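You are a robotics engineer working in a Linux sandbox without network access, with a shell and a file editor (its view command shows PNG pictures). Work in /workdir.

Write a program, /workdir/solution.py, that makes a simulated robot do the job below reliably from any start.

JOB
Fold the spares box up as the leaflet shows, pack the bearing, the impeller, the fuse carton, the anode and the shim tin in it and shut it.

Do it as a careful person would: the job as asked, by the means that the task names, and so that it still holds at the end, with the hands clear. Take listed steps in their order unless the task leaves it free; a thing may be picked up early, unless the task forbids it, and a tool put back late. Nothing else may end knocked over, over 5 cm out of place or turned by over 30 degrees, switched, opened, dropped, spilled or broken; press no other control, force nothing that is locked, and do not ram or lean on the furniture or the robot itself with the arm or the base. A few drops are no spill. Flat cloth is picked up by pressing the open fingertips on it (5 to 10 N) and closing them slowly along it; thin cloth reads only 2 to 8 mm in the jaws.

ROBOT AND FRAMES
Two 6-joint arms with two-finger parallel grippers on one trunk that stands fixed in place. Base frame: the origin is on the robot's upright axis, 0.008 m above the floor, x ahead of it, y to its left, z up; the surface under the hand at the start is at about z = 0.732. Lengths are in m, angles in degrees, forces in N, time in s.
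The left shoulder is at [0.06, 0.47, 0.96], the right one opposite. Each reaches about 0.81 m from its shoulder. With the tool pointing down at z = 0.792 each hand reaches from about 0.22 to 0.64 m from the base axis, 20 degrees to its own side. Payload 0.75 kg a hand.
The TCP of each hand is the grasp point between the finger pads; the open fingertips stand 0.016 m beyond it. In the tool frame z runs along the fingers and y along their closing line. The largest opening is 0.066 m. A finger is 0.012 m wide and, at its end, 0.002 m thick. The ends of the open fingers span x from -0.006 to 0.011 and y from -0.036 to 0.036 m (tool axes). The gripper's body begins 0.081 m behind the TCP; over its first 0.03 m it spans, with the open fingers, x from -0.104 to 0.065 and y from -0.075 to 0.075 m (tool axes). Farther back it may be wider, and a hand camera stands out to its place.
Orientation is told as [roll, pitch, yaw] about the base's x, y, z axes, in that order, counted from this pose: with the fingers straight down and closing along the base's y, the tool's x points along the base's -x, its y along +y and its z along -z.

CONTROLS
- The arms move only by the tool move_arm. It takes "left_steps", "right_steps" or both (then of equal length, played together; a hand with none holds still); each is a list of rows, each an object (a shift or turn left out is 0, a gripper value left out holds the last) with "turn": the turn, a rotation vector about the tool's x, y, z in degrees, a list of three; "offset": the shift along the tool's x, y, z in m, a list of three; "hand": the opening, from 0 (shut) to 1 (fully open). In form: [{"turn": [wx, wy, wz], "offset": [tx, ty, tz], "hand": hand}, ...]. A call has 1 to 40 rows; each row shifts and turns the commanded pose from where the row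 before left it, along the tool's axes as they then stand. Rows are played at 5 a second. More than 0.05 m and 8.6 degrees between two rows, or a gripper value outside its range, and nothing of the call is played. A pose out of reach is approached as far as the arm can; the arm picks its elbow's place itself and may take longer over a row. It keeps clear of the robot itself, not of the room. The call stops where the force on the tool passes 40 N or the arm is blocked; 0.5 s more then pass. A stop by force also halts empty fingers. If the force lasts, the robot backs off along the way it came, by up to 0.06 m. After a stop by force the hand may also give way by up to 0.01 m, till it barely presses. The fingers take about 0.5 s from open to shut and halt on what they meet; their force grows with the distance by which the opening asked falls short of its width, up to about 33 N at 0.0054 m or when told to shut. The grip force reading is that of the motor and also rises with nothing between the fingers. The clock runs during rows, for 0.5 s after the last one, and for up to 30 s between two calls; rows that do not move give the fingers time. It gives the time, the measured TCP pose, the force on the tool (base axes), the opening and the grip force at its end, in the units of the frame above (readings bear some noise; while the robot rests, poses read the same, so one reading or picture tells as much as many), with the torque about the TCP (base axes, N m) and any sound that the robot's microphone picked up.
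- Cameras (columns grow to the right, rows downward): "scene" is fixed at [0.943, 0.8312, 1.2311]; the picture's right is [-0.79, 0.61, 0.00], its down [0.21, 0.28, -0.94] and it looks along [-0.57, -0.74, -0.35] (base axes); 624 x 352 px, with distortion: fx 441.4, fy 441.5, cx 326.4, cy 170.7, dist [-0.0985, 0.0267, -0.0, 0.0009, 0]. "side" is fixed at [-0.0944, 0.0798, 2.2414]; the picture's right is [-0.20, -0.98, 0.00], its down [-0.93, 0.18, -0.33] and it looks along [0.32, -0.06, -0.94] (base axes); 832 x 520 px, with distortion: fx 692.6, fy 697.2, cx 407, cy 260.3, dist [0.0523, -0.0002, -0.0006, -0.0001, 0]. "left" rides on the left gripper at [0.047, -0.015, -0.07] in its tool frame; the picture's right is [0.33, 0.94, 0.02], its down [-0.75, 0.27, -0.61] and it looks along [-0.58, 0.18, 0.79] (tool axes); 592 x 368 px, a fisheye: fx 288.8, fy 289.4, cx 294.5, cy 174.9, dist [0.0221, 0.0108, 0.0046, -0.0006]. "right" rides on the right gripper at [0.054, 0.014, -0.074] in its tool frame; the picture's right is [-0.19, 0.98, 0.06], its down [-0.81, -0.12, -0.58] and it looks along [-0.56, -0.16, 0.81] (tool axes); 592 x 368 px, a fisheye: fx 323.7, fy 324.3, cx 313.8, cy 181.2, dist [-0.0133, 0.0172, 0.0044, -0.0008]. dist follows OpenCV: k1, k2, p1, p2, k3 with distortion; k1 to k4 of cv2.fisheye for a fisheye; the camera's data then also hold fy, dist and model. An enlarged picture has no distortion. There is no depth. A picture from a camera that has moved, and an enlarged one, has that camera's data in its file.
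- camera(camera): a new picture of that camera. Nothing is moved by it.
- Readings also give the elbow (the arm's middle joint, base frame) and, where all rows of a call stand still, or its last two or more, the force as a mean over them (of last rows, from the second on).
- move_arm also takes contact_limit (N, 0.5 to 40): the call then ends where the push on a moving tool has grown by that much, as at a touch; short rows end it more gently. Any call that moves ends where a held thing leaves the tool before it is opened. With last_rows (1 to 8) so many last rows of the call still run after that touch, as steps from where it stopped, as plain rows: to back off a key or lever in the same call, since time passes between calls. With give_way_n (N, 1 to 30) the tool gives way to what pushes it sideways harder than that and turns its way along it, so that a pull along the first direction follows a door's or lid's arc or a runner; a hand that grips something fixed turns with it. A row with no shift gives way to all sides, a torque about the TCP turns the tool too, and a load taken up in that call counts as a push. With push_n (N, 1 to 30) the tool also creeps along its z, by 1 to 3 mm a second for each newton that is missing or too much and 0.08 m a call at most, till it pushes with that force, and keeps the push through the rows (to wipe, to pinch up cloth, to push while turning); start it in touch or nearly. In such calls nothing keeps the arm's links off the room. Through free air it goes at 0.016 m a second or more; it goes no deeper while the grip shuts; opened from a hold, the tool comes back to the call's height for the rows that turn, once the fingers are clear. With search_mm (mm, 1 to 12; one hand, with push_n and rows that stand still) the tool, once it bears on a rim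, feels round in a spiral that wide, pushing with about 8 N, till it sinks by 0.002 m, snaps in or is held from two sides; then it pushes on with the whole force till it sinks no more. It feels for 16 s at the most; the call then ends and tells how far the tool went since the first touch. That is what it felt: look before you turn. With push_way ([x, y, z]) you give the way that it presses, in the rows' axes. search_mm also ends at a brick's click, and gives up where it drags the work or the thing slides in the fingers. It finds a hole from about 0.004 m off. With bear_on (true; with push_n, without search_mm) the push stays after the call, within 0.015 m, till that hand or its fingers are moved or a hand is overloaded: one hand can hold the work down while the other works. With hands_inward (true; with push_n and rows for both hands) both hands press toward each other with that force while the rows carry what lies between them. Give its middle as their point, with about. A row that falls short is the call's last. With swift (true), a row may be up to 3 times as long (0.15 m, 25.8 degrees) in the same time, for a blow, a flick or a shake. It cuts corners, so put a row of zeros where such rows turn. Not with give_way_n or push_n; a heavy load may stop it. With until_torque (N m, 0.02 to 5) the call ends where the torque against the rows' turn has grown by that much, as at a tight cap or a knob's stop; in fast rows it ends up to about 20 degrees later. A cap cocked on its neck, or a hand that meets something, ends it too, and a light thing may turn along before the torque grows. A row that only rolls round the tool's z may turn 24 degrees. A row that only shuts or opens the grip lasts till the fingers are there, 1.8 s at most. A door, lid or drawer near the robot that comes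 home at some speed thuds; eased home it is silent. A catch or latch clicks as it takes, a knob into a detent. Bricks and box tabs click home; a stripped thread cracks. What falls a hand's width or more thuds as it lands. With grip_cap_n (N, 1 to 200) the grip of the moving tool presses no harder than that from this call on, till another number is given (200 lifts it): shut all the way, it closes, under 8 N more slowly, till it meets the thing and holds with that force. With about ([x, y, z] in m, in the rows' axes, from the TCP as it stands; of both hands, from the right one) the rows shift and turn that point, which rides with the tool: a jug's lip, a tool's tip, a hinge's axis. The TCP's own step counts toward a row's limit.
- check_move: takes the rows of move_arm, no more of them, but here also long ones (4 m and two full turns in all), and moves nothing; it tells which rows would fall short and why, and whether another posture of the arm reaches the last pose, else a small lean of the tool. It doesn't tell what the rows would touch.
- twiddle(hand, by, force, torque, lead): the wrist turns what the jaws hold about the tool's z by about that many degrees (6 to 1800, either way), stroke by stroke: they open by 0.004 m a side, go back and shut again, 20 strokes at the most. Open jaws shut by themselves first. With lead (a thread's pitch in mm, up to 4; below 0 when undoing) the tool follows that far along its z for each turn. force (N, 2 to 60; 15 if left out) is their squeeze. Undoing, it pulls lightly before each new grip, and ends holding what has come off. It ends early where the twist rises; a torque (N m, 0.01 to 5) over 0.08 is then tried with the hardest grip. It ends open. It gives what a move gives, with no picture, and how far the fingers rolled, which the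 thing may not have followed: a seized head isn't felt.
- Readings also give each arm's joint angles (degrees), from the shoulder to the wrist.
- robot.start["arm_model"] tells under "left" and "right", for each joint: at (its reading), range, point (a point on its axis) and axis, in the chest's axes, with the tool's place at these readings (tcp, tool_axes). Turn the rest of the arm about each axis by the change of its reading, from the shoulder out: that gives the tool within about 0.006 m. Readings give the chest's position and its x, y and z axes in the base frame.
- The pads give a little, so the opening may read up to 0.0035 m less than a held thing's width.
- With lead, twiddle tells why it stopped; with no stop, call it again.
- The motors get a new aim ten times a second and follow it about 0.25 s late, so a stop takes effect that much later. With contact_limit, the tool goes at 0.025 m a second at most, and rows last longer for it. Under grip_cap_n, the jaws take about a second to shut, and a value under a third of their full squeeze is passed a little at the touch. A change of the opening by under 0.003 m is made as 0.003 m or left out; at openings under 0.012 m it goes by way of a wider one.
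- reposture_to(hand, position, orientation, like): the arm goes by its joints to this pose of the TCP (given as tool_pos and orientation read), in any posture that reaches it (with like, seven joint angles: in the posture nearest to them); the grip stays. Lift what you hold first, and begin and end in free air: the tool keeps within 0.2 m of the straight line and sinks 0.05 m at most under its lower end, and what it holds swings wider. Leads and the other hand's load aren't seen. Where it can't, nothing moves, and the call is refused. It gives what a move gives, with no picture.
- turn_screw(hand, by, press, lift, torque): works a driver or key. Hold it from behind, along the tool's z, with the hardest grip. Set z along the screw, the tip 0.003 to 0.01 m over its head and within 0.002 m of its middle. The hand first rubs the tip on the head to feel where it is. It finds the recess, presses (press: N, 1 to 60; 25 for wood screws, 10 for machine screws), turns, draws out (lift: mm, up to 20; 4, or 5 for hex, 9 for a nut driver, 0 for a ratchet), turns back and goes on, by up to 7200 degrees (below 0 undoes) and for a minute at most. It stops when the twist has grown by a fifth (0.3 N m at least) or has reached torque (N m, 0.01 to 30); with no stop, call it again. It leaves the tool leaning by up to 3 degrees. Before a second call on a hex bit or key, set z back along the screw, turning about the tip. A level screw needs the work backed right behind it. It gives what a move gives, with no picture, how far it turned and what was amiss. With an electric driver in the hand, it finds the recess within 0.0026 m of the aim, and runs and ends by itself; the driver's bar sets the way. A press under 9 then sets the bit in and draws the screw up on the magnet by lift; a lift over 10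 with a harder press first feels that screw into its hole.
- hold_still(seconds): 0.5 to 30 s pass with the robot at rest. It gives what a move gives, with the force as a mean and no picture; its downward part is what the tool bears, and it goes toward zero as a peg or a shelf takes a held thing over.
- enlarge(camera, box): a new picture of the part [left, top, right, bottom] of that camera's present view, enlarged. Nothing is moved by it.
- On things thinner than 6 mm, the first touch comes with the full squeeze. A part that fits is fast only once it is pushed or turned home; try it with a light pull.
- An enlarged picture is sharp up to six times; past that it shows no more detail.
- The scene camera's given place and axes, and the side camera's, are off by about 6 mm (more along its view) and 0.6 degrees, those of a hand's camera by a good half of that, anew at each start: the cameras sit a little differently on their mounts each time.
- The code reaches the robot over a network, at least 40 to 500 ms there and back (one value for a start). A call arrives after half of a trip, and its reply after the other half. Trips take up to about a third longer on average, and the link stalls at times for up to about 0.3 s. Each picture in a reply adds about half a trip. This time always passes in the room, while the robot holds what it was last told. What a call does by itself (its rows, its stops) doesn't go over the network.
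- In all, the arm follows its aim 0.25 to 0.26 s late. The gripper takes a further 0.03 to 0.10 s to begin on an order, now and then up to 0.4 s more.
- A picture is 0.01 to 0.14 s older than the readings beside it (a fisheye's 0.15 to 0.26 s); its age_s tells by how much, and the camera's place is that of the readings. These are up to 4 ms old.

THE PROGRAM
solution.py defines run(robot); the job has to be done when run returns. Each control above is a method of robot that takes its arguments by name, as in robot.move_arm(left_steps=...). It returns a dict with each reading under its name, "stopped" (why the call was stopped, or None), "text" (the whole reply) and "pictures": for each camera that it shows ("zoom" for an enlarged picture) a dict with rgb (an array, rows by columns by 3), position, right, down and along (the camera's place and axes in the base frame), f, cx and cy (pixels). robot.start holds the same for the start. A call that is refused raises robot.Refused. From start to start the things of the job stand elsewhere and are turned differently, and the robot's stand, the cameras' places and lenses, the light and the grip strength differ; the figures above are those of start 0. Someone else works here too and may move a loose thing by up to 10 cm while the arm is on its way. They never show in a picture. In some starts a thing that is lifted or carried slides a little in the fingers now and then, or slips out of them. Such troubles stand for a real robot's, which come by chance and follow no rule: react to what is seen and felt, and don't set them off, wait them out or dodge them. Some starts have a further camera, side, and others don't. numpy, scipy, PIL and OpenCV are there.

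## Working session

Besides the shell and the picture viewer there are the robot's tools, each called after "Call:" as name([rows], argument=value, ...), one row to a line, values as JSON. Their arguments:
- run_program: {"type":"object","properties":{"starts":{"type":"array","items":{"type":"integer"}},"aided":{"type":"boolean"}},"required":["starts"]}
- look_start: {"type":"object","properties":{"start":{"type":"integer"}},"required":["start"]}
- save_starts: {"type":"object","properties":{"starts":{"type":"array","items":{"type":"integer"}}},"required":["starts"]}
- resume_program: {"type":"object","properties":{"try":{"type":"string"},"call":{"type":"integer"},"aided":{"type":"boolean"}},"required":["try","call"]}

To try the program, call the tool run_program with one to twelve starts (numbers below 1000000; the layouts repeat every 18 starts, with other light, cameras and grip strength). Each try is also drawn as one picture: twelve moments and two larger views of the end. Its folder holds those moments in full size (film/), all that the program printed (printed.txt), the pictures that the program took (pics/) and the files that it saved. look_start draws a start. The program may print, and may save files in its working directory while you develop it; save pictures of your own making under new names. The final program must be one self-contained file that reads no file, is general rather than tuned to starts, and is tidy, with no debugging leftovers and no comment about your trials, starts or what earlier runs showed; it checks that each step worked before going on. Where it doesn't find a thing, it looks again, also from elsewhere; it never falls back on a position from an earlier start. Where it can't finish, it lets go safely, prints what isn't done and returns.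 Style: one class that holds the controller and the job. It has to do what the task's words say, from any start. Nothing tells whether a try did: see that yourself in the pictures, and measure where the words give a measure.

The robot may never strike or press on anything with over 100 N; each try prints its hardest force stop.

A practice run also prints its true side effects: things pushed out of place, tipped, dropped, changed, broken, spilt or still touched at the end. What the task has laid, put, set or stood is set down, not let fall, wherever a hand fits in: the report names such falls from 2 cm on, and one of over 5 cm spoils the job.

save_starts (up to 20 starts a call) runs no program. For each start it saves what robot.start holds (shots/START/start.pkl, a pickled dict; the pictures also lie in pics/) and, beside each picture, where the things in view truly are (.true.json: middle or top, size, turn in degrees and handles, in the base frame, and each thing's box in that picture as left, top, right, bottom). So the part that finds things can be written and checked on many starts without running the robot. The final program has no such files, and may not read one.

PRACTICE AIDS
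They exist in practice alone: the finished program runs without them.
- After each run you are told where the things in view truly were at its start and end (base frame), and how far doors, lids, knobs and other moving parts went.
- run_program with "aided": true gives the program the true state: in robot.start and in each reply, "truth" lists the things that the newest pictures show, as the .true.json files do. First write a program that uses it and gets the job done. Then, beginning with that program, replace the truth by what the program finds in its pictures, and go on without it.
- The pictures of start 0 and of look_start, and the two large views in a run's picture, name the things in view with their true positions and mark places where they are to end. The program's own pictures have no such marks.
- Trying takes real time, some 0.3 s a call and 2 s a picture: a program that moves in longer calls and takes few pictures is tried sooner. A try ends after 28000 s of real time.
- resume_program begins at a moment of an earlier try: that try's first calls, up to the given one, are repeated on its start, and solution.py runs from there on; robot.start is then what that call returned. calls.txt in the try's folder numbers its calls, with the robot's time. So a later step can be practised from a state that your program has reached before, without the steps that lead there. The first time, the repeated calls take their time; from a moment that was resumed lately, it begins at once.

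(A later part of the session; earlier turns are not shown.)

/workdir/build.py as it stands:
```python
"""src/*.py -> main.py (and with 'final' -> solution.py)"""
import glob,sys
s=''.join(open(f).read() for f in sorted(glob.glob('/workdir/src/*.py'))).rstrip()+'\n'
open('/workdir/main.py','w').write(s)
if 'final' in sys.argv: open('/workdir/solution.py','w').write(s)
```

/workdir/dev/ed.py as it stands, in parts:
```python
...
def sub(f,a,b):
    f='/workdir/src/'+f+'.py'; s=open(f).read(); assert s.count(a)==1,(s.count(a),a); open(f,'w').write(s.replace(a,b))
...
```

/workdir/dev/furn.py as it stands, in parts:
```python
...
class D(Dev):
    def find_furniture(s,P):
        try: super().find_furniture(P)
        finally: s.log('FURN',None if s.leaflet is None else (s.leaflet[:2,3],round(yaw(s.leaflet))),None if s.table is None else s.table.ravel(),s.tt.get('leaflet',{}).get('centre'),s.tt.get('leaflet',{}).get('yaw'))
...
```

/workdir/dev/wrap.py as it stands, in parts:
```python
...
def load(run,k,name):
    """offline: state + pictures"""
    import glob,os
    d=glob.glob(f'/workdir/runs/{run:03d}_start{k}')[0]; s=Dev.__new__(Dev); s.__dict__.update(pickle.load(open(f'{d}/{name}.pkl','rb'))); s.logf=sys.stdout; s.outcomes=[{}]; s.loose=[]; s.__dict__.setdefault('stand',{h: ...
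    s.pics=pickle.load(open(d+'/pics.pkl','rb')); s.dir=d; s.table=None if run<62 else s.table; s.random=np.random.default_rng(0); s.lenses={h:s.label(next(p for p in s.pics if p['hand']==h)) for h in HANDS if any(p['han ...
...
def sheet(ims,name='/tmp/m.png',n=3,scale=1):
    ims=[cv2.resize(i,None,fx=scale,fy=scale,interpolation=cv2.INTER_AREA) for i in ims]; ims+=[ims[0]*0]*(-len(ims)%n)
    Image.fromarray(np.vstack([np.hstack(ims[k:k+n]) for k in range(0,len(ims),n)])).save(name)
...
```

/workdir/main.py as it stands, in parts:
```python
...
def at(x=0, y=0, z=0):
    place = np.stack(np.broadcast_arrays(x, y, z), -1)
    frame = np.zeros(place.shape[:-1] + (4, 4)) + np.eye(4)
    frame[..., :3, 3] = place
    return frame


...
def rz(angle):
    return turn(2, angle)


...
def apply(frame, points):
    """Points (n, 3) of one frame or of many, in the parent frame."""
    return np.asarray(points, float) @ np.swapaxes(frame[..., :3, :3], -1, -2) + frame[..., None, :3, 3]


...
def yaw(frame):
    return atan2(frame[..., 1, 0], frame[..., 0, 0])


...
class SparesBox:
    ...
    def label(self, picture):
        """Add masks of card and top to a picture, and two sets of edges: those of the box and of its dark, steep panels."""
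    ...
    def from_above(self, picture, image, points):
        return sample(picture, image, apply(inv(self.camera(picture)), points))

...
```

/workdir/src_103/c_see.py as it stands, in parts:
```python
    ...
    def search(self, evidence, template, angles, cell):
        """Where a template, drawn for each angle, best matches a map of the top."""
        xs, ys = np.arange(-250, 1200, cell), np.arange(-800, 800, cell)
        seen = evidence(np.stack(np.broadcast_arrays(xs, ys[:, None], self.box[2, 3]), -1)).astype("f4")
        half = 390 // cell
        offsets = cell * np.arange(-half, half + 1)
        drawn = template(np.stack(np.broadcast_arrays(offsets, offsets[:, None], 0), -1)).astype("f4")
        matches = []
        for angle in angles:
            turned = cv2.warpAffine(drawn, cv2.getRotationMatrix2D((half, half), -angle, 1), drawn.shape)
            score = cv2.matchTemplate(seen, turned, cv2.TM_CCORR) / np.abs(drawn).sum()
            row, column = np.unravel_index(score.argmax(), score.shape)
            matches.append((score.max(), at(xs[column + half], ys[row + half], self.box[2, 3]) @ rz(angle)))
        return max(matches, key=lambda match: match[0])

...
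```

```bash
cd /workdir && sed -n 110,262p src/a_head.py && sed -n 168,251p src/b_motion.py && ls shots runs | tr '\n' ' ' | cut -c1-3000; cat dev/furn.py
```

```text
    return norm(np.maximum(out, 0)) + np.minimum(out.max(-1), 0)


# ---------------------------------------------------------------- the arms

SHOULDER = {LEFT: (60, 470, 960), RIGHT: (60, -470, 960)}
UPPER_ARM, FOREARM, WRIST_TO_TCP = (59.55, 0, 300), 300, 199.74
JOINT_SIGN = {LEFT: np.array([-1, 1, 1, -1, 1, -1]), RIGHT: np.ones(6)}
# The lower bounds of elbow and wrist keep the arm off its singular postures.
JOINT_LOW, JOINT_HIGH = np.array([-170, -100, 24, -170, 12, -170]), np.array([170, 64, 162, 170, 123, 170])
UTMOST = -22  # margin to those bounds beyond which a pose is not even tried
TCP_TO_HAND = at(4, 0, 16) @ ry(180)
JAWS = 66
SHOULDER_STIFFNESS = 5200  # N mm a degree
PLATE = np.array([[-400, -700, 0], [170, 700, 833]])  # the robot's own mounting plate
TURRET = 112, 1050  # radius and top of what each arm stands on
HOME = {LEFT: at(300, 400, 1010), RIGHT: at(300, -400, 1010)}
# Balls (x, y, z, radius) round one finger, and round the rest of the hand.
FINGER_BALLS = np.array([(0, 1, 4, 4), (2, 5, 18, 8), (4, 10, 35, 12), (7, 14, 60, 17)])
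HAND_BALLS = np.array([(x, y, 101, 9) for x in (-7, 15) for y in (-66, 66)]
                      + [(4, y, 111, 20) for y in (-55, -28, 0, 28, 55)]
                      + [(4, 0, 141, 33), (4, 0, 181, 30), (86, 0, 121, 32), (49, 0, 131, 22)])
FOREARM_BALLS = np.array([(0, 0, z, 33) for z in range(FOREARM, 0, -50)])
LOAD_BALLS = np.array([(x, y, 5, 14) for x in (-16, 16) for y in (-16, 16)])
TIP_CORNERS = [(-3.5, 34.7 * g, 0) for g in SIDES]  # the corners of the open fingers that stand out in their pictures
FINGER_HULL = np.array([(-5, -1, -1), (6, -1, -1), (-5, 2, -1), (6, 2, -1), (-12, 3, 50), (-12, 25, 50),
                        (24, 3, 50), (24, 25, 50), (-20, 4, 72), (-20, 28, 72), (28, 4, 72), (28, 28, 72)])


def links(hand, q):
    """Frames of the elbow, the wrist and the hand for joint angles (..., 6)."""
    q = np.moveaxis(q, -1, 0)
    elbow = at(*SHOULDER[hand]) @ rz(q[0]) @ ry(q[1]) @ at(*UPPER_ARM) @ ry(q[2])
    wrist = elbow @ at(z=FOREARM) @ rz(q[3])
    return elbow, wrist, wrist @ ry(q[4]) @ rz(q[5]) @ at(z=WRIST_TO_TCP) @ TCP_TO_HAND


def forward(hand, q):
    return links(hand, q)[2]


def joints(hand, pose):
    """Joint angles for hand poses; out of reach, the elbow's goes on below its range."""
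    flange = pose @ inv(at(z=WRIST_TO_TCP) @ TCP_TO_HAND)
    x, y, z = np.moveaxis(flange[..., :3, 3] - SHOULDER[hand], -1, 0)
    upper, crank = np.hypot(UPPER_ARM[0], UPPER_ARM[2]), atan2(UPPER_ARM[0], UPPER_ARM[2])
    c = (x * x + y * y + z * z - upper ** 2 - FOREARM ** 2) / (2 * upper * FOREARM)
    bend = np.degrees(np.arccos(np.clip(c, -1, 1)))
    waist = atan2(y, x)
    shoulder = atan2(np.hypot(x, y), z) - atan2(FOREARM * sin(bend), upper + FOREARM * cos(bend)) - crank
    m = ry(-shoulder - bend - crank) @ rz(-waist) @ flange
    return np.stack([waist, shoulder, bend + crank - 60 * np.maximum(c - 1, 0),
                     atan2(m[..., 1, 2], m[..., 0, 2]), np.degrees(np.arccos(np.clip(m[..., 2, 2], -1, 1))),
                     atan2(m[..., 2, 1], -m[..., 2, 0])], -1)


def lag(hand, q, way):
    """How far gravity and friction leave each joint from its command, after it has moved that way."""
    elbow, wrist, pose = links(hand, q)
    outward = np.array([cos(q[0]), sin(q[0]), 0]) / 1000
    e, w, g = elbow[:3, 3], wrist[:3, 3], apply(pose, [(24, 0, 113)])[0]
    masses = [(.545, e), (.73, e + .625 * (w - e)), (.705, g)]
    at_shoulder, at_elbow = (9.81 * sum(m * (p - o) @ outward for m, p in masses) for o in (SHOULDER[hand], e))
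    at_wrist = np.cross(g - w, [0, 0, -.0069])
    middle = [0, .35 + .152 * at_shoulder, .09 * at_elbow,
              1.3 * wrist[:3, 2] @ at_wrist, .4 * wrist[:3, 1] @ at_wrist, 0]
    return middle - way * [.16, .64 + .074 * at_shoulder, .33 + .06 * at_elbow, .22, .3, .22]


def balls(hand, q, opening, loaded=False):
    """Centres and radii of balls round the fingers (the first eight), the hand, the forearm and a held spare."""
    elbow, _, pose = links(hand, q)
    finger = FINGER_BALLS + [0, opening / 2, 0, 0]
    lens = [(-52, 15 if hand == RIGHT else -15, 102, 22)]
    groups = [(pose, np.vstack([finger, finger * [1, -1, 1, 1], HAND_BALLS, lens])), (elbow, FOREARM_BALLS)]
    if loaded:
        groups.append((at(*np.moveaxis(pose[..., :3, 3], -1, 0)), LOAD_BALLS))
    return (np.concatenate([apply(frame, group[:, :3]) for frame, group in groups], -2),
            np.concatenate([group[:, 3] for _, group in groups]))


# ---------------------------------------------------------------- the blank

def mirrored(half):
    return half + [(-x, y) for x, y in half[::-1]]


def blank_panels():
    """name: parent, its crease (x, y, direction in which the panel leaves it), convex pieces of its outline."""
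    tab = [(35.5, -180), (71, -180), (71, -184.8), (69, -187.4), (37.2, -187.4), (35.5, -184.8)]
    panels = {
        "base": (None, (0, 0, 0), [mirrored([(96.6, -81.8), (96.6, 81.7)])]),
        "front wall": ("base", (0, -81.8, -90), [mirrored([(98.1, -131.7), (98.1, -81.8)])]),
        "wall top": ("front wall", (0, -130.6, -90), [mirrored([(94.2, -137.4), (94.2, -130.6)])]),
        "inner wall": ("wall top", (0, -137.4, -90),
                       [mirrored([(90.8, -184.8), (93.6, -137.4)]), tab, [(-x, y) for x, y in tab]]),
        "back wall": ("base", (0, 81.7, 90), [mirrored([(96.7, 81.7), (96.7, 131.7)])]),
        "lid": ("back wall", (0, 130.9, 90), [mirrored([(93, 130.9), (93, 284.8)])]),
        "flap": ("lid", (0, 283.8, 90), [mirrored([(87, 283.8), (75.4, 324)])])}
    for g, name in SIDES.items():
        def flip(outline):
            return [[(g * x, y) for x, y in outline]]
        side, outward = name + " side", 90 - 90 * g
        panels[side] = ("base", (g * 96.6, 0, outward), flip([(96.6, -79), (145.2, -79), (145.2, 79), (96.6, 79)]))
        panels[name + " front ear"] = (side, (0, -78.2, -90), flip(
            [(100, -138.2), (133.3, -138.2), (143.3, -119), (143.3, -78.2), (100, -78.2)]))
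        panels[name + " back ear"] = (side, (0, 78.3, 90), flip(
            [(100, 78.3), (143.3, 78.3), (143.3, 115.3), (133.3, 134.8), (100, 134.8)]))
        panels[name + " wing"] = ("lid", (g * 92, 0, outward), flip(
            [(92, 137.5), (100.5, 139), (108.5, 144.4), (117, 154), (125, 166.5), (132.6, 182), (132.6, 261), (92, 277)]))
    return panels


PANELS = blank_panels()
CREASE = {name: at(x, y) @ rz(a) for name, (_, (x, y, a), _) in PANELS.items()}
FROM_CREASE = {name: inv(frame) for name, frame in CREASE.items()}
PIECES = [(name, np.array([(x, y, z) for z in (-1.5, 1.5) for x, y in outline]))
          for name, (_, _, outlines) in PANELS.items() for outline in outlines]
FRONT_FOLDED = {"front wall": 89.5, "wall top": 88, "inner wall": 91, "far side": 89, "near side": 89,
                "far front ear": 90, "near front ear": 90}
AJAR = {"back wall": 56, "lid": 30}  # where a lid that was brought over springs back to
SHUT = {"lid": 91, "back wall": 88, "flap": 88}
LEAFLET_SIZE, LEAFLET_LEAN = (420, 300), 30  # its frame lies in the middle of its foot, with x into it
REAR_STAND, RIB_DEPTH = np.array([(185, -230, -20), (500, 320, 280)]), 75


def panel_frames(angles):
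    """For each panel, the frame that takes its points from the flat blank to the folded box."""
    frames = {}
    for name, (parent, _, _) in PANELS.items():
        frames[name] = frames.get(parent, np.eye(4))
        if angles.get(name):
            frames[name] = frames[name] @ CREASE[name] @ ry(-angles[name]) @ FROM_CREASE[name]
    return frames


def prisms(frame, angles):
    frames = panel_frames(angles)
    return [apply(frame @ frames[name], corners) for name, corners in PIECES]


def rim(corners):
    """Short stretches (n, 2, 3) along the edges of both faces of a prism."""
    lines = [np.linspace(a, b, 2 + int(norm(b - a) / 3)) for face in np.split(corners, 2)
             for a, b in zip(face, np.roll(face, 1, 0))]
    return np.vstack([np.stack([line[:-1], line[1:]], 1) for line in lines])


STRETCHES = np.vstack([rim(corners) for _, corners in PIECES])
STRETCH_PANEL = np.concatenate([[list(PANELS).index(name)] * len(rim(corners)) for name, corners in PIECES])
TAB_SLOTS = np.vstack([rim(np.array([(g * x, y, z) for z in (-1.5, 1.5) for x, y in
                                     ((35, -77), (72, -77), (72, -72.5), (35, -72.5))])) for g in SIDES])

    # ------------------------------------------------------------ planning

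    def joint_room(self, hand, q):
        read = q - self.zero[hand]
        return np.minimum(3 * np.minimum(read - JOINT_LOW, JOINT_HIGH - read).min(-1), read[..., 2] - JOINT_LOW[2])

    def scene_distance(self, points):
        """Distance from the leaflet, the stand behind it, and the ribs of the wall at the top's right end."""
        width, height = LEAFLET_SIZE
        local = apply(inv(self.leaflet), points)
        return np.min([beyond(apply(ry(-LEAFLET_LEAN), local), (0, -width / 2, -20), (200, width / 2, height)),
                       beyond(local, *REAR_STAND), local[..., 1] - self.table[0, 1] - RIB_DEPTH], 0)

    def room(self, hand, q, opening=JAWS, alone=True, off_box=False, loaded=False):
        """Least margin of the arm at these joint angles: to its limits, the robot, the top and what stands there."""
        given, radii = balls(hand, q, opening, loaded)
        centres = apply(self.stand[hand], given)
        height = centres[..., 2] - self.box[2, 3]
        commanded, _ = balls(hand, q - self.zero[hand], opening, loaded)
        gaps = [beyond(centres, *PLATE) - 4, beyond(commanded, *PLATE) - 18,
                np.maximum(norm((commanded - SHOULDER[hand])[..., :2]) - TURRET[0], commanded[..., 2] - TURRET[1]),
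                np.where(np.arange(len(radii)) < 8, np.inf, height)]
        if self.leaflet is not None:
            gaps.append(self.scene_distance(centres))
        for place in [*self.spares.values(), *(self.box @ slot for slot in self.packed.values() if off_box)]:
            gaps.append(np.maximum(norm(centres[..., :2] - place[:2, 3]) - 28, height - 21))
        for changes in self.outcomes if off_box else ():
            gaps.append(box_distance(apply(inv(self.box), centres), {**self.angles, **changes}, PIECES[1:]))
        margin = np.minimum((np.min(gaps, 0) - radii).min(-1), self.joint_room(hand, q))
        return margin if alone else np.minimum(margin, self.gap_to_other(hand, given, radii) - 10)

    def gap_to_other(self, hand, centres, radii):
        others, sizes = balls(OTHER[hand], self.aim[OTHER[hand]], self.opening(OTHER[hand]))
        return ((norm(centres[..., None, :] - others) - sizes).min(-1) - radii).min(-1)

    def margins(self, hand, paths, boxes, opening=JAWS, **context):
        """Least margin of each path (choices, poses) with the box at each place."""
        q = self.postures(hand, boxes[..., None, None, :, :] @ paths)
        wraps = np.abs(np.diff(q, axis=-2)).max((-1, -2), initial=0) > 150
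        return np.minimum(self.room(hand, q, opening, **context).min(-1), 25) - 100 * wraps

    def merits(self, hand, paths, boxes, opening=JAWS, **context):
        return self.margins(hand, paths, boxes, opening, **context) - np.linspace(0, 5, len(paths))

    def choose(self, hand, paths, opening=JAWS):
        """The variant of a stroke that leaves the arm the most room; the other hand makes way if it is free."""
        other = OTHER[hand]
        free = not self.trim[other] and self.busy != other and self.opening(other) > 15
        merits = self.merits(hand, paths, self.box, opening, alone=free)
        require(merits.max() > -10, f"there is no room for the {hand} hand")
        path = paths[merits.argmax()]
        if free and self.gap_to_other(hand, *balls(hand, self.postures(hand, self.box @ path), JAWS)).min() < 45:
            self.park(other)
        return path

    def choose_hand(self, paths):
        hand = max(HANDS[::-1], key=lambda each: self.merits(each, paths, self.box).max())
        return hand, self.choose(hand, paths)

    def travel(self, hand, pose, opening=JAWS):
        """Go to a pose of the box frame by the shortest route through free air; an opening of None keeps the grip."""
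        self.set_press(hand, 0)
        start, end = self.box @ self.aimed(hand), self.box @ pose
        require(self.joint_room(hand, self.postures(hand, end)) > UTMOST, f"the {hand} hand does not reach")
        routes = []
        for lift in (0, 25, 55, 95, 145, 200):
            high_start, high_end = (at(z=max(start[2, 3], end[2, 3]) + lift - each[2, 3]) @ each for each in (start, end))
            for via in ([high_start], [high_end], [high_start, high_end], [high_start, HOME[hand], high_end]):
                stops = self.postures(hand, np.array([start, *via, end]))
                path = np.vstack([np.linspace(a, b, 1 + int(np.ceil(norm((b - a) * [2, 2, 1.5, 1, 1, 1]) / 7)))[1:]
                                  for a, b in zip(stops, stops[1:])] + [stops[-1:]])
                margin = self.room(hand, path, max(opening or 0, self.opening(hand)), alone=False, off_box=True,
                                   loaded=opening is None)
                margin = np.minimum(margin, forward(hand, path)[:, 2, 3] - self.box[2, 3] - 15)
                routes.append((len(path) + (np.maximum(22 - margin, 0) ** 2).sum() / 10, path))
        if hand in self.adrift or np.abs(self.deflection(hand) / [.5, 1.3, .9, 1, 1, 1]).max() > 1:
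            with suppress(self.robot.Refused):
                self.anchor(hand, self.sent[hand])
        self.play(hand, min(routes, key=lambda route: route[0])[1], opening)

    def park(self, hand):
        if norm(forward(hand, self.aim[hand])[:3, 3] - HOME[hand][:3, 3]) > 30:
            self.travel(hand, inv(self.box) @ HOME[hand])

runs: 002_start9 003_start9 004_start9 005_start9 006_start9 007_start9 008_start9 009_start9 010_start9 011_start9 012_start9 013_start9 014_start9 015_start9 016_start9 017_start9 018_start9 019_start9 020_start9 021_start9 022_start9 023_start9 024_start9 025_start9 026_start9 027_start9 028_start9 029_start9 030_start9 031_start9 032_start9 033_start9 034_start9 035_start9 036_start9 037_start9 038_start9 039_start9 040_start9 041_start9 042_start9 043_start9 044_start9 045_start9 046_start9 047_start9 048_start9 049_start9 050_start9 051_start9 052_start0 052_start14 052_start3 052_start8 053_start9 054_start9 055_start9 056_start9 057_start9 058_start9 059_start9 060_start0 060_start3 060_start8 060_start9 061_start1 061_start10 061_start11 061_start12 061_start2 061_start4 061_start5 061_start6 061_start7 062_start0 062_start13 062_start14 062_start2 062_start3 062_start5 062_start6 062_start9 063_start14 063_start2 063_start3 063_start5 063_start9 064_start2 065_start2 066_start1 066_start14 066_start15 066_start6 066_start9 067_start1 067_start14 067_start15 067_start16 067_start17 067_start9 069_start0 069_start2 069_start3 069_start4 069_start5 069_start6 069_start7 069_start8 070_start10 070_start11 070_start12 070_start13 070_start18 070_start21 070_start22 070_start26 070_start33 071_start18 072_start36 072_start37 072_start38 072_start41 072_start42 072_start43 072_start44 072_start45 072_start50 072_start51 072_start52 072_start53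 073_start100 073_start101 073_start102 073_start103 073_start104 073_start105 073_start106 073_start107 073_start108 073_start109 073_start110 073_start111 074_start104 075_start104 076_start100 076_start104 076_start105 076_start111 076_start54 076_start55 083_start114 083_start126 083_start144 083_start54 083_start57 083_start85 084_start114 085_start100 085_start104 085_start111 085_start139 085_start145 085_start54 085_start56 085_start57 086_start56 087_start56 088_start56 089_start56 090_start56 091_start56 092_start300 092_start301 092_start302 092_start303 092_start304 092_start305 092_start306 092_start307 092_start308 092_start309 092_start310 092_start311 093_start126 093_start301 093_start36 093_start37 093_start53 094_start37 094_start38 094_start51 094_start53 095_start312 095_start313 095_start314 095_start315 095_start316 095_start317 095_start318 095_start319 095_start320 095_start321 095_start322 095_start323 096_start37 097_start38 098_start37 099_start37 100_start37 101_start53 102_start37 103_start318 103_start324 103_start325 103_start326 103_start327 103_start328 103_start329 103_start330 103_start331 103_start332 103_start333 103_start334 104_start332  shots: 0 1 10 11 112 113 114 115 116 117 118 119 12 120 121 122 123 124 125 126 127 128 129 13 130 131 132 133 134 135 136 137 138 139 14 140 141 142 143 144 145 146 147 148 149 15 150 151 152 153 154 155 156 157 158 159 16 160 161 162 163 164 165 166 167 168 169 17 170 171 172 173 174 175 176 177 178 179 180 181 182 183 184 185 186
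import sys; sys.path.insert(0,'/workdir/dev')
from wrap import *
class D(Dev):
    def find_furniture(s,P):
        try: super().find_furniture(P)
        finally: s.log('FURN',None if s.leaflet is None else (s.leaflet[:2,3],round(yaw(s.leaflet))),None if s.table is None else s.table.ravel(),s.tt.get('leaflet',{}).get('centre'),s.tt.get('leaflet',{}).get('yaw'))
    def drag(s,m):
        s.log('DRAG',s.box[:2,3],yaw(s.box),(s.box@m)[:2,3]); s.mark(f'd{s.n}'); super().drag(m)
    def eat(s,r):
        o=s.tt.get('leaflet'); super().eat(r); n=s.tt.get('leaflet')
        if o and n['centre']!=o['centre']: s.log('LEAFLET',n['centre'],n['yaw'])
def run(robot): drive(D(robot),0,3)
```

```bash
cd /workdir && ls shots | sort -n | tr '\n' ' '; ls shots/350/pics; python3 - <<'E'
import json,glob
d=json.load(open(glob.glob('shots/350/pics/*scene*.true.json')[0]))
print(json.dumps(d)[:2500])
E
cat dev/wrap.py
```

```text
0 1 2 3 4 5 6 7 8 9 10 11 12 13 14 15 16 17 33 51 54 56 57 58 59 60 61 62 63 64 65 66 67 68 69 70 71 72 73 74 75 76 77 78 79 80 81 82 83 84 85 86 87 88 89 90 91 92 93 94 112 113 114 115 116 117 118 119 120 121 122 123 124 125 126 127 128 129 130 131 132 133 134 135 136 137 138 139 140 141 142 143 144 145 146 147 148 149 150 151 152 153 154 155 156 157 158 159 160 161 162 163 164 165 166 167 168 169 170 171 172 173 174 175 176 177 178 179 180 181 182 183 184 185 186 187 188 189 198 216 342 350 360 368 378 386 396 404 414 422 432 440 450 458 468 476 486 494 504 512 000_left.json
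000_left.png
000_left.true.json
000_right.json
000_right.png
000_right.true.json
000_scene.json
000_scene.png
000_scene.true.json
000_side.json
000_side.png
000_side.true.json
{"time_s": 0.0, "things": [{"name": "spares box", "centre": [0.253, -0.146, 0.737], "size": [0.193, 0.163, 0.003], "yaw": -4.0, "tilt": 0, "foot_top_z": [0.736, 0.739], "box": [298, 151, 366, 199]}, {"name": "bearing", "centre": [0.284, -0.447, 0.746], "size": [0.047, 0.047, 0.021], "yaw": 117.0, "tilt": 0, "foot_top_z": [0.736, 0.756], "box": [430, 150, 450, 169]}, {"name": "spares box inside", "top": [0.253, -0.144, 0.739], "size": [0.166, 0.126], "yaw": -4.0}, {"name": "impeller", "centre": [0.387, 0.228, 0.746], "size": [0.052, 0.045, 0.021], "yaw": 144.0, "tilt": 0, "foot_top_z": [0.736, 0.757], "box": [176, 147, 197, 166]}, {"name": "fuse carton", "centre": [0.586, 0.069, 0.746], "size": [0.056, 0.038, 0.02], "yaw": 133.0, "tilt": 0, "foot_top_z": [0.736, 0.756], "box": [230, 88, 246, 106]}, {"name": "anode", "centre": [0.372, -0.484, 0.745], "size": [0.052, 0.03, 0.019], "yaw": 162.0, "tilt": 0, "foot_top_z": [0.736, 0.755], "box": [435, 123, 448, 142]}, {"name": "shim tin", "centre": [0.352, -0.605, 0.746], "size": [0.044, 0.044, 0.02], "yaw": -105.0, "tilt": 0, "foot_top_z": [0.736, 0.756], "box": [474, 125, 491, 142]}, {"name": "spares box right back ear", "centre": [0.381, -0.049, 0.737], "handles": [[0.379, -0.028, 0.737]], "moves": "turns", "axis": [1.0, -0.07, 0.0], "pivot": [0.38, -0.076, 0.737], "now": 0.0, "shut_open": [90.0, 0.0], "box": [278, 141, 299, 155]}, {"name": "spares box right lid wing", "centre": [0.379, 0.056, 0.737], "handles": [[0.394, 0.067, 0.737]], "moves": "turns", "axis": [-0.07, -1.0, 0.0], "pivot": [0.36, 0.055, 0.737], "now": 0.0, "shut_open": [90.0, 0.0], "box":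 [225, 146, 278, 161]}, {"name": "spares box back wall", "centre": [0.261, -0.04, 0.737], "moves": "turns", "axis": [1.0, -0.07, 0.0], "pivot": [0.259, -0.064, 0.737], "now": -0.0, "shut_open": [90.0, 0.0], "box": [280, 155, 302, 201]}, {"name": "spares box lid", "centre": [0.268, 0.061, 0.737], "moves": "turns", "axis": [1.0, -0.07, 0.0], "pivot": [0.263, -0.015, 0.737], "now": 0.0, "shut_open": [90.0, 0.0], "box": [221, 157, 283, 208]}, {"name": "spares box right side", "centre": [0.374, -0.154, 0.737], "moves": "turns", "axis": [-0.07, -1.0, 0.0], "pivot": [0.35, -0.153, 0.737], "now": 0.0, "shut_open": [90.0, 0.0], "box": [298, 137, 357, 155]}, {"name": "spares box lid flap", "centre": [0.275, 0.157, 0.737], "handles": [[0.276, 0.17, 0.737]], "moves": "turns", "axis": [1.0, -0.07, 0.0], "pivot": [0.273, 0.137, 0.737], "now": 0.0, "shut_open": [90.0, 0.0],
"""dev subclass: truth logging, checkpoints"""
import sys,pickle,time,traceback; sys.path.insert(0,'/workdir')
from main import *
import main
from PIL import Image
np.set_printoptions(suppress=True,linewidth=200,precision=1)
TN={'left side':'near side','right side':'far side','left front ear':'near front ear','right front ear':'far front ear','left back ear':'near back ear','right back ear':'far back ear','left lid wing':'near wing','right lid wing':'far wing','lid flap':'flap'}
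short=lambda n:''.join(w[0] for w in n.split()) if n not in('far wing','near wing','flap') else {'far wing':'fW','near wing':'nW','flap':'fl'}[n]
class Dev(SparesBox):
    def __init__(s,robot,resume=None):
        super().__init__(robot); s.n=0; s.true={}; s.tt={}; s.cams=robot.start['pictures']
        if resume: s.__dict__.update(pickle.load(open(resume,'rb')))
        if resume and not s.shapes: s.shapes={n:v[0] for n,v in SPARES.items()}
        s.pics=[]; s.shots=[]; s.t0=time.time(); s.logf=open('log.txt','w'); s.eat(robot.start)
    def log(s,*a): print(*a,file=s.logf,flush=True)
    def eat(s,r):
        s.fresh={}
        for t in r.get('truth') or []:
            s.tt[t['name']]=t
            if 'now' in t: n=t['name'][11:]; s.true[TN.get(n,n)]=s.fresh[TN.get(n,n)]=t['now']
    def err(s):
        t=s.tt.get('spares box')
        if t is None or s.box is None: return ''
        e=apply(inv(s.box),[1000*np.array(t['centre'])])[0]
        return f"@{e[0]:.0f},{e[1]:.0f},{e[2]:.0f},{t['yaw']-yaw(s.box):.0f}"+(f" tilt{t['tilt']}" if t['tilt'] else '')
    def call(s,name,**kw):
        old=dict(s.true); r=super().call(name,**kw); s.n+=1; s.eat(r)
        if name in('move_arm','reposture_to'):
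            h=LEFT if 'left_steps' in kw or kw.get('hand')==LEFT else RIGHT
            fs=[f.name for f in traceback.extract_stack() if f.filename.endswith(('main.py','solution.py')) and f.name not in('call','play','run','attempt','<lambda>','work','go','<genexpr>')]
            extra=[l[:150] for l in r['text'].split('\n') if not l.startswith(('left_','right_','left joints','right joints','time_s','chest','head pan','stops so far')) and l.strip() and 'stopped: None' not in l]
            ch=' '.join(f"{short(k)}{v:.0f}" for k,v in s.fresh.items() if abs(v-old.get(k,0))>=1.5)
            s.log(s.n,h[0],'/'.join(fs[-2:]),s.reached(h)[:3,3].round().astype(int),f"w{s.opening(h):.0f} N{r[h+'_grip_force']:.0f} P{-s.deflection(h)[1]/s.give(h):.0f}" if name=='move_arm' else 'w0 N0 P0',ch,s.err(),*extra)
        return r
    def load_offset(s,*a):
        v=super().load_offset(*a); s.log(f'OFF {v:.0f}'); return v
    def snap(s,h):
        p=super().snap(h); p.update(n=s.n,true=dict(s.true),tt=dict(s.tt),box=s.box,angles=dict(s.angles)); s.pics.append(p); return p
    def true_box(s):
        P=[];W=[]
        for n,p in(('back wall',(0,81.7)),('front wall',(0,-81.8)),('left side',(-96.6,0)),('right side',(96.6,0))):
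            t=s.tt.get('spares box '+n)
            if TN.get(n,n) in s.fresh: P.append(p); W.append(t['pivot'][:2])
        t=s.tt['spares box']; P=np.c_[P+[(0,0)],np.zeros(len(P)+1)]; W=1000*np.array(W+[t['centre'][:2]])
        x=least_squares(lambda x:np.r_[(apply(at(x[0],x[1])@rz(x[2]),P)[:,:2]-W).ravel(),x[2]-t['yaw']],[0,0,0]).x
        return at(x[0],x[1],s.box[2,3])@rz(x[2])
    def sync(s):
        if not s.tt: return
        s.call('hold_still',seconds=.5); s.box=getattr(s,'corr',np.eye(4))@s.true_box(); s.angles.update({k:v for k,v in s.true.items() if k in PANELS})
    def old(s,f):
        d=pickle.load(open(f,'rb')); s.box=d['B'].copy(); s.box[:3,3]*=1000; s.adrift=set(); s.n=d['n']; s.cams=d['cams']
        for h in HANDS:
            for k in('zero','aim','sent'): getattr(s,k)[h]=np.degrees(d[k][h])
            s.way[h]=d['way'][h]; s.trim[h]=np.degrees(d['trim'][h][1]); s.backlash[h]=np.zeros(6)
    def zoom(s,p=(0,50,40),half=220,cam='scene'):
        c=s.cams[cam]; P=np.array([c['right'],c['down'],c['along']])@(apply(s.box,[p])[0]-1000*np.array(c['position'])); u,v=c['cx']+c['f']*P[0]/P[2],c['cy']+c['f']*P[1]/P[2]; H,W=c['rgb'].shape[:2]; a=half/P[2]*c['f']
        s.show(s.call('enlarge',camera=cam,box=[int(max(0,u-a)),int(max(0,v-a*H/W)),int(min(W,u+a)),int(min(H,v+a*H/W))])['pictures']['zoom']['rgb'])
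    def show(s,im):
        s.shots.append(cv2.resize(im,(592,368))); sheet(s.shots,'sheet.png')
    def mark(s,name):
        pickle.dump({k:v for k,v in s.__dict__.items() if k not in('robot','pics','logf','pictures','shots')},open(name+'.pkl','wb'))
        if name=='end': pickle.dump([{k:v for k,v in p.items() if k not in('card','top','clear')} for p in s.pics],open('pics.pkl','wb'))
        s.log('MARK',name,s.n,f"t={s.reply['time_s']:.0f} real={time.time()-s.t0:.0f}")
    def report(s,e): s.log('FAIL',s.i,e); print(s.i,str(e)[:45]); s.zoom()
    def spare(s,n): t=s.tt[n]; return s.corr@at(*1000*np.array(t['centre'][:2]),s.box[2,3]-1.5)@rz(t['yaw'])
    def seek(s,names,*a):
        if s.tt and not hasattr(s,'corr'): s.call('hold_still',seconds=.5); s.corr=s.box@inv(s.true_box())
        n=len(s.pics); r=super().seek(names,*a); s.log('SEEK',r,len(s.pics)-n,list(s.spares)); return r
    def detect(s,p,n,sh,e):
        sc,pl=super().detect(p,n,sh,e); n,k=next((n,v.index(sh)) for n,v in SPARES.items() if sh in v)
        if sc>.55 or s.i: s.log(f"DET {n}/{k} z{s.camera(p)[2,3]-s.box[2,3]:.0f} {sc:.2f}",(inv(s.spare(n))@pl)[:2,3].round() if n in s.tt else '',f"pic{p['n']}")
        return sc,pl
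    def estimate(s,P,exp):
        P[0].update(exp=dict(exp),count=len(P)); t=time.time(); q=super().estimate(P,exp); e=to_vector(inv(s.corr@s.true_box())@s.box)[[0,1,5]].round().astype(int) if s.tt else ''
        s.log(f'{s.n} LOOK q{q:.2f} {time.time()-t:.0f}s',e,' '.join(f"{short(n)}{s.angles[n]:.0f}/{s.true.get(n,0):.0f}" for n in PANELS if n in exp or abs(s.angles[n]-s.true.get(n,s.angles[n]))>10)); return q
def drive(s,first=0,last=99):
    try:
        for s.i,(task,*step) in list(enumerate(s.steps()))[first:last]:
            if not s.attempt(*step): print('gave up'); return
            s.mark(f's{s.i}')
        if last>19: s.let_go(); s.park(RIGHT); s.park(LEFT); print('DONE')
    except Exception: s.log(traceback.format_exc()); print(traceback.format_exc()[-200:])
    finally: s.mark('end')
def load(run,k,name):
    """offline: state + pictures"""
    import glob,os
    d=glob.glob(f'/workdir/runs/{run:03d}_start{k}')[0]; s=Dev.__new__(Dev); s.__dict__.update(pickle.load(open(f'{d}/{name}.pkl','rb'))); s.logf=sys.stdout; s.outcomes=[{}]; s.loose=[]; s.__dict__.setdefault('stand',{h:np.eye(4) for h in HANDS})
    s.pics=pickle.load(open(d+'/pics.pkl','rb')); s.dir=d; s.table=None if run<62 else s.table; s.random=np.random.default_rng(0); s.lenses={h:s.label(next(p for p in s.pics if p['hand']==h)) for h in HANDS if any(p['hand']==h for p in s.pics)}; return s
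def overlay(s,p,box=None,angles=None):
    im=p['rgb'].copy(); view=inv(s.camera(p))@(s.box if box is None else box)
    for c in prisms(view,s.angles if angles is None else angles):
        c=c[len(c)//2:]; pts=np.linspace(c,np.roll(c,-1,0),8,axis=1).reshape(-1,3); cv2.polylines(im,[(project(p,pts)*8).astype('i4')],True,(0,0,255),1,cv2.LINE_AA,3)
    if 'edges' in p:
        for e,c in zip(p['edges'],((255,0,0),(0,255,0))):
            for u,v in project(p,e[:,0]).round().astype(int): im[max(v-1,0):v+1,max(u-1,0):u+1]=c
    if s.leaflet is not None:
        c=apply(inv(s.camera(p))@s.leaflet@ry(30),[(0,-210,0),(0,210,0),(0,210,300),(0,-210,300)]); pts=np.linspace(c,np.roll(c,-1,0),20,axis=1).reshape(-1,3); cv2.polylines(im,[(project(p,pts)*8).astype('i4')],True,(255,0,255),1,cv2.LINE_AA,3)
    return im
def sheet(ims,name='/tmp/m.png',n=3,scale=1):
    ims=[cv2.resize(i,None,fx=scale,fy=scale,interpolation=cv2.INTER_AREA) for i in ims]; ims+=[ims[0]*0]*(-len(ims)%n)
    Image.fromarray(np.vstack([np.hstack(ims[k:k+n]) for k in range(0,len(ims),n)])).save(name)
SURV={0:60,3:60,8:60,9:60,**{k:61 for k in(1,2,4,5,6,7,10,11,12)}}
def surv(k):
    s=load(SURV[k],k,'s0'); s.all=s.pics; s.pics=[p for p in s.pics if p['n']<=s.n]; return s
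def why(s,h,paths,o=JAWS,box=None):
    """per variant: worst pose and limiting term"""
    for v in paths:
        q=s.postures(h,(s.box if box is None else box)@v); g,r=balls(h,q,o); c=apply(s.stand[h],g); cm=balls(h,q-s.zero[h],o)[0]; z=c[...,2]-s.box[2,3]; rd=q-s.zero[h]
        T={'plate':beyond(cm,*PLATE)-18-r,'turret':np.maximum(norm((cm-SHOULDER[h])[...,:2])-TURRET[0],cm[...,2]-TURRET[1])-r,'top':np.where(np.arange(len(r))<8,999,z)-r,'scene':s.scene_distance(c)-r,'joint':3*np.minimum(rd-JOINT_LOW,JOINT_HIGH-rd),'other':s.gap_to_other(h,g,r)[:,None]-10,'wrap':150-np.abs(np.diff(q,axis=0))}
        T.update({n:np.maximum(norm(c[...,:2]-p[:2,3])-28,z-21)-r for n,p in s.spares.items()})
        print(' '.join(f"{k}{tuple(int(i) for i in np.unravel_index(a.argmin(),a.shape))}={a.min():.0f}" for k,a in T.items() if a.min()<8) or 'ok',end=' | ')
    print()
```

```bash
cd /workdir && python3 - <<'E'
import json,glob,os,collections
import numpy as np
R=collections.defaultdict(list)
names=set()
for k in sorted(int(x) for x in os.listdir('shots')):
    T={}
    for f in glob.glob(f'shots/{k}/pics/*.true.json'):
        for t in json.load(open(f))['things']: T[t['name']]=t
    names|=set(T)
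    if 'leaflet' in T and 'spares box' in T:
        l,b=T['leaflet'],T['spares box']
        a=np.radians(l['yaw']); d=1000*(np.array(b['centre'])-l['centre'])[:2]
        R[k%18].append((k,*[int(1000*v) for v in l['centre'][:2]],int(l['yaw']),*[int(1000*v) for v in b['centre'][:2]],int(b['yaw'])))
print([n for n in names if 'spares' not in n])
for L in sorted(R):
    a=np.array(R[L])
    print(L,len(a),'leaf x',a[:,1].min(),a[:,1].max(),'y',a[:,2].min(),a[:,2].max(),'yaw',a[:,3].min(),a[:,3].max(),'| box x',a[:,4].min(),a[:,4].max(),'y',a[:,5].min(),a[:,5].max(),'yaw',a[:,6].min(),a[:,6].max())
for L in (0,8):
    for r in R[L]: print(L,r)
E
```

```text
['leaflet', 'bearing', 'anode', 'shim tin', 'fuse carton', 'impeller']
0 2 leaf x 601 601 y -191 -191 yaw -96 -96 | box x 324 324 y -240 -240 yaw 0 0
1 1 leaf x 621 621 y -55 -55 yaw -81 -81 | box x 324 324 y -109 -109 yaw 26 26
2 1 leaf x 658 658 y 115 115 yaw -54 -54 | box x 394 394 y -63 -63 yaw 30 30
3 3 leaf x 546 653 y -377 119 yaw -98 -53 | box x 300 415 y -286 9 yaw -10 35
4 2 leaf x 585 585 y -143 -143 yaw -93 -93 | box x 326 326 y -85 -84 yaw 2 3
6 1 leaf x 632 632 y -110 -110 yaw -80 -80 | box x 323 323 y -165 -165 yaw 14 14
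8 3 leaf x 540 541 y -246 -245 yaw -101 -101 | box x 253 253 y -146 -146 yaw -4 -4
12 1 leaf x 646 646 y 74 74 yaw -55 -55 | box x 375 375 y -67 -67 yaw 35 35
17 5 leaf x 607 607 y 132 132 yaw -58 -58 | box x 376 376 y -5 -5 yaw 34 34
0 (432, 601, -191, -96, 324, -240, 0)
0 (486, 601, -191, -96, 324, -240, 0)
8 (62, 540, -246, -101, 253, -146, -4)
8 (350, 541, -245, -101, 253, -146, -4)
8 (476, 540, -246, -101, 253, -146, -4)
```

```bash
cd /workdir && python3 - <<'E'
import json,glob,os,collections
import numpy as np
R=collections.defaultdict(list)
for k in sorted(int(x) for x in os.listdir('shots')):
    T={}
    for f in glob.glob(f'shots/{k}/pics/*.true.json'):
        for t in json.load(open(f))['things']: T[t['name']]=t
    if 'spares box' in T:
        b=T['spares box']
        R[k%18].append((k,*[int(1000*v) for v in b['centre']],int(b['yaw'])))
for L in sorted(R):
    a=np.array(R[L])
    print(L,len(a),'| box x',a[:,1].min(),a[:,1].max(),'y',a[:,2].min(),a[:,2].max(),'yaw',a[:,4].min(),a[:,4].max())
for L in (0,8):
    print(L,R[L])
E
grep -v "^[0-9]* [lr] " runs/104_start332/log.txt | cut -c1-220 | head -40; ls runs/104_start332 runs/103_start332; cat runs/103_start332/printed.txt
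```

```text
0 20 | box x 312 359 y -493 -240 yaw 0 0
1 7 | box x 324 423 y -109 -94 yaw 26 26
2 8 | box x 394 464 y -74 -63 yaw 30 30
3 8 | box x 300 415 y -286 9 yaw -10 35
4 9 | box x 326 326 y -85 -84 yaw 2 3
5 8 | box x 363 363 y -234 -234 yaw 7 7
6 8 | box x 323 365 y -165 -108 yaw 14 14
7 8 | box x 342 342 y -163 -163 yaw 1 1
8 18 | box x 253 253 y -146 -146 yaw -4 -4
9 8 | box x 381 381 y -103 -103 yaw 21 21
10 7 | box x 302 302 y -155 -155 yaw 4 4
11 7 | box x 341 341 y -138 -138 yaw 10 10
12 7 | box x 375 375 y -67 -67 yaw 35 35
13 7 | box x 288 388 y -239 -188 yaw -4 -4
14 7 | box x 351 351 y -215 -215 yaw 31 31
15 9 | box x 429 429 y -98 -98 yaw 5 5
16 7 | box x 354 354 y -115 -115 yaw 5 5
17 7 | box x 376 376 y -5 -5 yaw 34 34
0 [(0, 324, -240, 734, 0), (54, 359, -493, 740, 0), (72, 324, -240, 745, 0), (90, 324, -240, 737, 0), (126, 359, -493, 740, 0), (144, 312, -440, 738, 0), (162, 324, -240, 733, 0), (180, 359, -493, 741, 0), (198, 324, -240, 744, 0), (216, 324, -240, 744, 0), (342, 324, -240, 745, 0), (360, 324, -240, 732, 0), (378, 324, -240, 751, 0), (396, 324, -240, 748, 0), (414, 324, -240, 734, 0), (432, 324, -240, 745, 0), (450, 324, -240, 747, 0), (468, 324, -240, 737, 0), (486, 324, -240, 732, 0), (504, 324, -240, 735, 0)]
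8 [(8, 253, -146, 743, -4), (62, 253, -146, 742, -4), (80, 253, -146, 735, -4), (116, 253, -146, 740, -4), (134, 253, -146, 743, -4), (152, 253, -146, 733, -4), (170, 253, -146, 738, -4), (188, 253, -146, 741, -4), (350, 253, -146, 737, -4), (368, 253, -146, 746, -4), (386, 253, -146, 750, -4), (404, 253, -146, 733, -4), (422, 253, -146, 748, -4), (440, 253, -146, 738, -4), (458, 253, -146, 739, -4), (476, 253, -146, 749, -4), (494, 253, -146, 748, -4), (512, 253, -146, 744, -4)]
FURN (array([ 455., -410.]), -11) [-355. -245.  195.  515.] [0.541, -0.5, 0.882] -101.0
FURN (array([ 458., -404.]), -12) [-355. -605.  195.  500.] [0.541, -0.5, 0.882] -101.0
DET impeller/0 z339 0.71 [1. 1.] pic14
DET impeller/0 z337 0.78 [1. 1.] pic16
DET fuse carton/0 z339 0.86 [ 1. -0.] pic14
DET fuse carton/0 z337 0.87 [2. 1.] pic16
DET fuse carton/0 z335 0.84 [-0.  1.] pic18
DET anode/0 z323 0.79 [-1. -1.] pic68
DET bearing/0 z287 0.84 [ 1. -1.] pic76
DET shim tin/0 z287 0.85 [0. 0.] pic76
SEEK True 6 ['impeller', 'fuse carton', 'anode', 'bearing', 'shim tin']
LEAFLET [0.747, -0.475, 0.882] 79.0
DET impeller/0 z175 0.69 [1. 1.] pic79
DET impeller/0 z119 0.69 [2. 3.] pic81
LEAFLET [0.541, -0.5, 0.882] -101.0
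LEAFLET [0.772, -0.476, 0.882] 85.0
LEAFLET [0.792, -0.473, 0.882] 90.0
LEAFLET [0.793, -0.473, 0.882] 90.0
DRAG [ 250.9 -399.5] -4.161219962210596 [369.4 -42.8]
MARK d90 90 t=270 real=232
105 LOOK q0.89 8s [0 0 0] 
LEAFLET [0.594, -0.526, 0.882] -88.0
FURN (array([ 488., -410.]), 2) [-310. -275.  195.  505.] [0.594, -0.526, 0.882] -88.0
FURN (array([ 488., -410.]), 1) [-407.2 -595.   195.   495. ] [0.594, -0.526, 0.882] -88.0
DET fuse carton/0 z336 0.85 [ 2. -0.] pic117
DET fuse carton/0 z338 0.85 [2. 0.] pic121
DET fuse carton/0 z335 0.84 [1. 1.] pic123
DET bearing/0 z314 0.69 [ 1. -2.] pic195
DET anode/0 z314 0.83 [-1. -3.] pic195
DET impeller/0 z303 0.81 [ 1. -1.] pic199
LEAFLET [0.793, -0.473, 0.882] 90.0
LEAFLET [0.594, -0.526, 0.882] -88.0
DET shim tin/0 z317 0.80 [-0.  1.] pic207
SEEK True 16 ['fuse carton', 'bearing', 'anode', 'impeller', 'shim tin']
MARK s0 207 t=674 real=558
LEAFLET [0.613, -0.474, 0.882] -94.0
OFF 25
OFF 19
227 LOOK q0.94 0s [-1  1  0] fs0/0
OFF 20
runs/103_start332:
calls.txt
film
film.png
pics
printed.txt
solution.py

runs/104_start332:
calls.txt
d90.pkl
end.pkl
film
film.png
log.txt
pics
pics.pkl
printed.txt
s0.pkl
s1.pkl
s2.pkl
solution.py
Trouble: the left hand does not reach
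Trouble: the box's outline does not match
Trouble: the box's outline does not match
Trouble: the box's outline does not match
Trouble: the box's outline does not match
Trouble: the box's outline does not match
Not done: fold up the far side; fold up the near side; fold in the far front ear; fold in the near front ear; raise the front wall; roll the front wall over and lock its tabs; fold in the far back ear; fold in the near back ear; raise the back wall; fold in the far wing; fold in the near wing; fold in the flap; pack the bearing; pack the impeller; pack the fuse carton; pack the anode; pack the shim tin; shut the lid
```

```bash
cd /workdir && python3 - <<'E'
import sys; sys.path.insert(0,'dev')
from ed import *
sub('c_see.py',"np.arange(-250, 1200, cell), np.arange(-800, 800, cell)","np.arange(-250, 1200, cell), np.arange(-1100, 1100, cell)")
E
cat dev/ed.py; python3 build.py; grep -n "arange(-1100" src/c_see.py; ls runs/*/pics.pkl | wc -l; for d in runs/*/; do if [ -f $d/pics.pkl ] && [ -f $d/s0.pkl ]; then echo -n "$d "; fi; done
```

```text
"""tiny editing helpers"""
import re
def sub(f,a,b):
    f='/workdir/src/'+f+'.py'; s=open(f).read(); assert s.count(a)==1,(s.count(a),a); open(f,'w').write(s.replace(a,b))
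def meth(f,name,new):
    """replace a method (or top-level function) by name"""
    f='/workdir/src/'+f+'.py'; s=open(f).read(); m=re.search(r'^( *)def '+name+r'\(.*?(?=^ {0,4}(?:def |@|class |# ---|[A-Z_]+ = )|\Z)' if '    def '+name+'(' in s else r'^()def '+name+r'\(.*?(?=^\S|\Z)',s,re.S|re.M)
    open(f,'w').write(s[:m.start()]+(new.strip('\n')+('\n\n' if m.group(1) else '\n\n\n') if new else '')+s[m.end():])
37
runs/060_start3/ runs/061_start1/ runs/061_start10/ runs/061_start11/ runs/061_start12/ runs/061_start2/ runs/061_start4/ runs/061_start5/ runs/061_start6/ runs/061_start7/ runs/062_start0/ runs/062_start14/ runs/062_start2/ runs/062_start5/ runs/062_start6/ runs/066_start15/ runs/083_start57/ runs/104_start332/ Traceback (most recent call last):
  File "<stdin>", line 3, in <module>
  File "/workdir/dev/ed.py", line 4, in sub
    f='/workdir/src/'+f+'.py'; s=open(f).read(); assert s.count(a)==1,(s.count(a),a); open(f,'w').write(s.replace(a,b))
                                 ~~~~^^^
FileNotFoundError: [Errno 2] No such file or directory: '/workdir/src/c_see.py.py'
```

```bash
cd /workdir && python3 - <<'E'
import sys; sys.path.insert(0,'dev')
from ed import *
sub('c_see',"np.arange(-250, 1200, cell), np.arange(-800, 800, cell)","np.arange(-250, 1200, cell), np.arange(-1100, 1100, cell)")
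E
python3 build.py; cat > /tmp/tab.py <<'E'
import sys; sys.path.insert(0,'/workdir/dev')
from wrap import *
ims=[];V={}
for run,k in [(104,332),(83,57),(66,15),(62,0),(62,14),(62,2),(62,5),(62,6),(61,1),(61,10),(61,11),(61,12),(61,4),(61,7),(60,3)]:
    try:
        s=load(run,k,'d90' if run==104 else 's0')
    except Exception as e: print(run,k,e); continue
    P=[p for p in s.pics if p['n']<=s.n][:26]; s.table=None
    P=[s.label(p) for p in P]
    t=time.time()
    try: s.find_furniture(P)
    except RuntimeError as e: print(e)
    l=s.tt.get('leaflet')
    tr=''
    if l:
        a=(l['yaw']+180)%180-90; tr=apply(at(*1000*np.array(l['centre']))@rz(a),[(-75,0,0)])[0,:2],a
    print(run,k,s.leaflet[:2,3],round(yaw(s.leaflet)),s.table.ravel(),tr,round(time.time()-t,1))
    grid = np.stack(np.broadcast_arrays(np.arange(-500, 200, 5), np.arange(-800, 800, 5)[:, None], 0), -1)
    votes = sum(s.from_above(p, p["top"] * 2. - p["clear"], apply(s.leaflet, grid)) for p in P)
    seen = sum(s.from_above(p, p["clear"]*1., apply(s.leaflet, grid)) for p in P)
    card = sum(s.from_above(p, p["card"]*1., apply(s.leaflet, grid)) for p in P)
    V[run,k]=votes,seen,card
    im=np.dstack([128+127*votes/np.maximum(seen,1)]*3).astype('u1'); im[seen==0]=(0,0,160); im=np.ascontiguousarray(im.transpose(1,0,2)[::-1,::-1])
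    for y in (582,-540): im[:8,(800-y)//5]=(255,0,0)
    cv2.putText(im,str(k),(2,135),0,.4,(255,255,0)); ims.append(im)
pickle.dump(V,open('/tmp/V.pkl','wb'))
sheet(ims,n=3,scale=1.5)
E
python3 /tmp/tab.py
```

```text
104 332 [ 443. -479.] -11 [-350. -525.  195.  580.] (array([ 718., -473.]), 0.0) 1.5
83 57 [ 449. -365.] -8 [-350. -525.  195.  585.] (array([ 471.7, -366.6]), -8.0) 1.4
66 15 [ 623. -101.] 3 [-360. -540.  195.  580.] (array([ 643.1, -105.9]), 3.0) 1.1
62 0 [ 500. -185.] -7 [-365.6 -520.   190.   605. ] (array([ 526.4, -183.2]), -6.0) 1.3
62 14 [ 524. -191.] 5 [-355. -540.  190.  580.] (array([ 548.3, -185.5]), 5.0) 1.2
62 2 [578.  52.] 36 [-345. -490.  195.  610.] (array([597.3,  70.9]), 36.0) 1.2
62 5 [ 524. -125.] 6 [-350. -535.  190.  580.] (array([ 547.4, -122.8]), 6.0) 1.3
62 6 [578. -77.] 10 [-350. -505.  195.  605.] (array([599.1, -66. ]), 10.0) 1.5
61 1 [530. -74.] 8 [-355. -540.  185.  585.] (array([546.9, -66.7]), 9.0) 1.2
61 10 [503. -98.] 4 [-355. -540.  175.  585.] (array([525.2, -95.2]), 4.0) 1.3
61 11 [ 512. -143.] 1 [-350. -535.  190.  585.] (array([ 528. , -140.3]), 1.0) 1.4
61 12 [560.  31.] 36 [-340. -515.  195.  610.] (array([584.6,  31. ]), 35.0) 1.4
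61 4 [ 491. -143.] -3 [-330. -555.  190.  560.] (array([ 510.1, -139.1]), -3.0) 1.4
61 7 [ 506. -161.] -4 [-355. -540.  190.  575.] (array([ 521.2, -170.8]), -4.0) 1.3
60 3 [575.  61.] 37 [-355. -530.  195.  590.] (array([593.1,  73.9]), 37.0) 1.3
```

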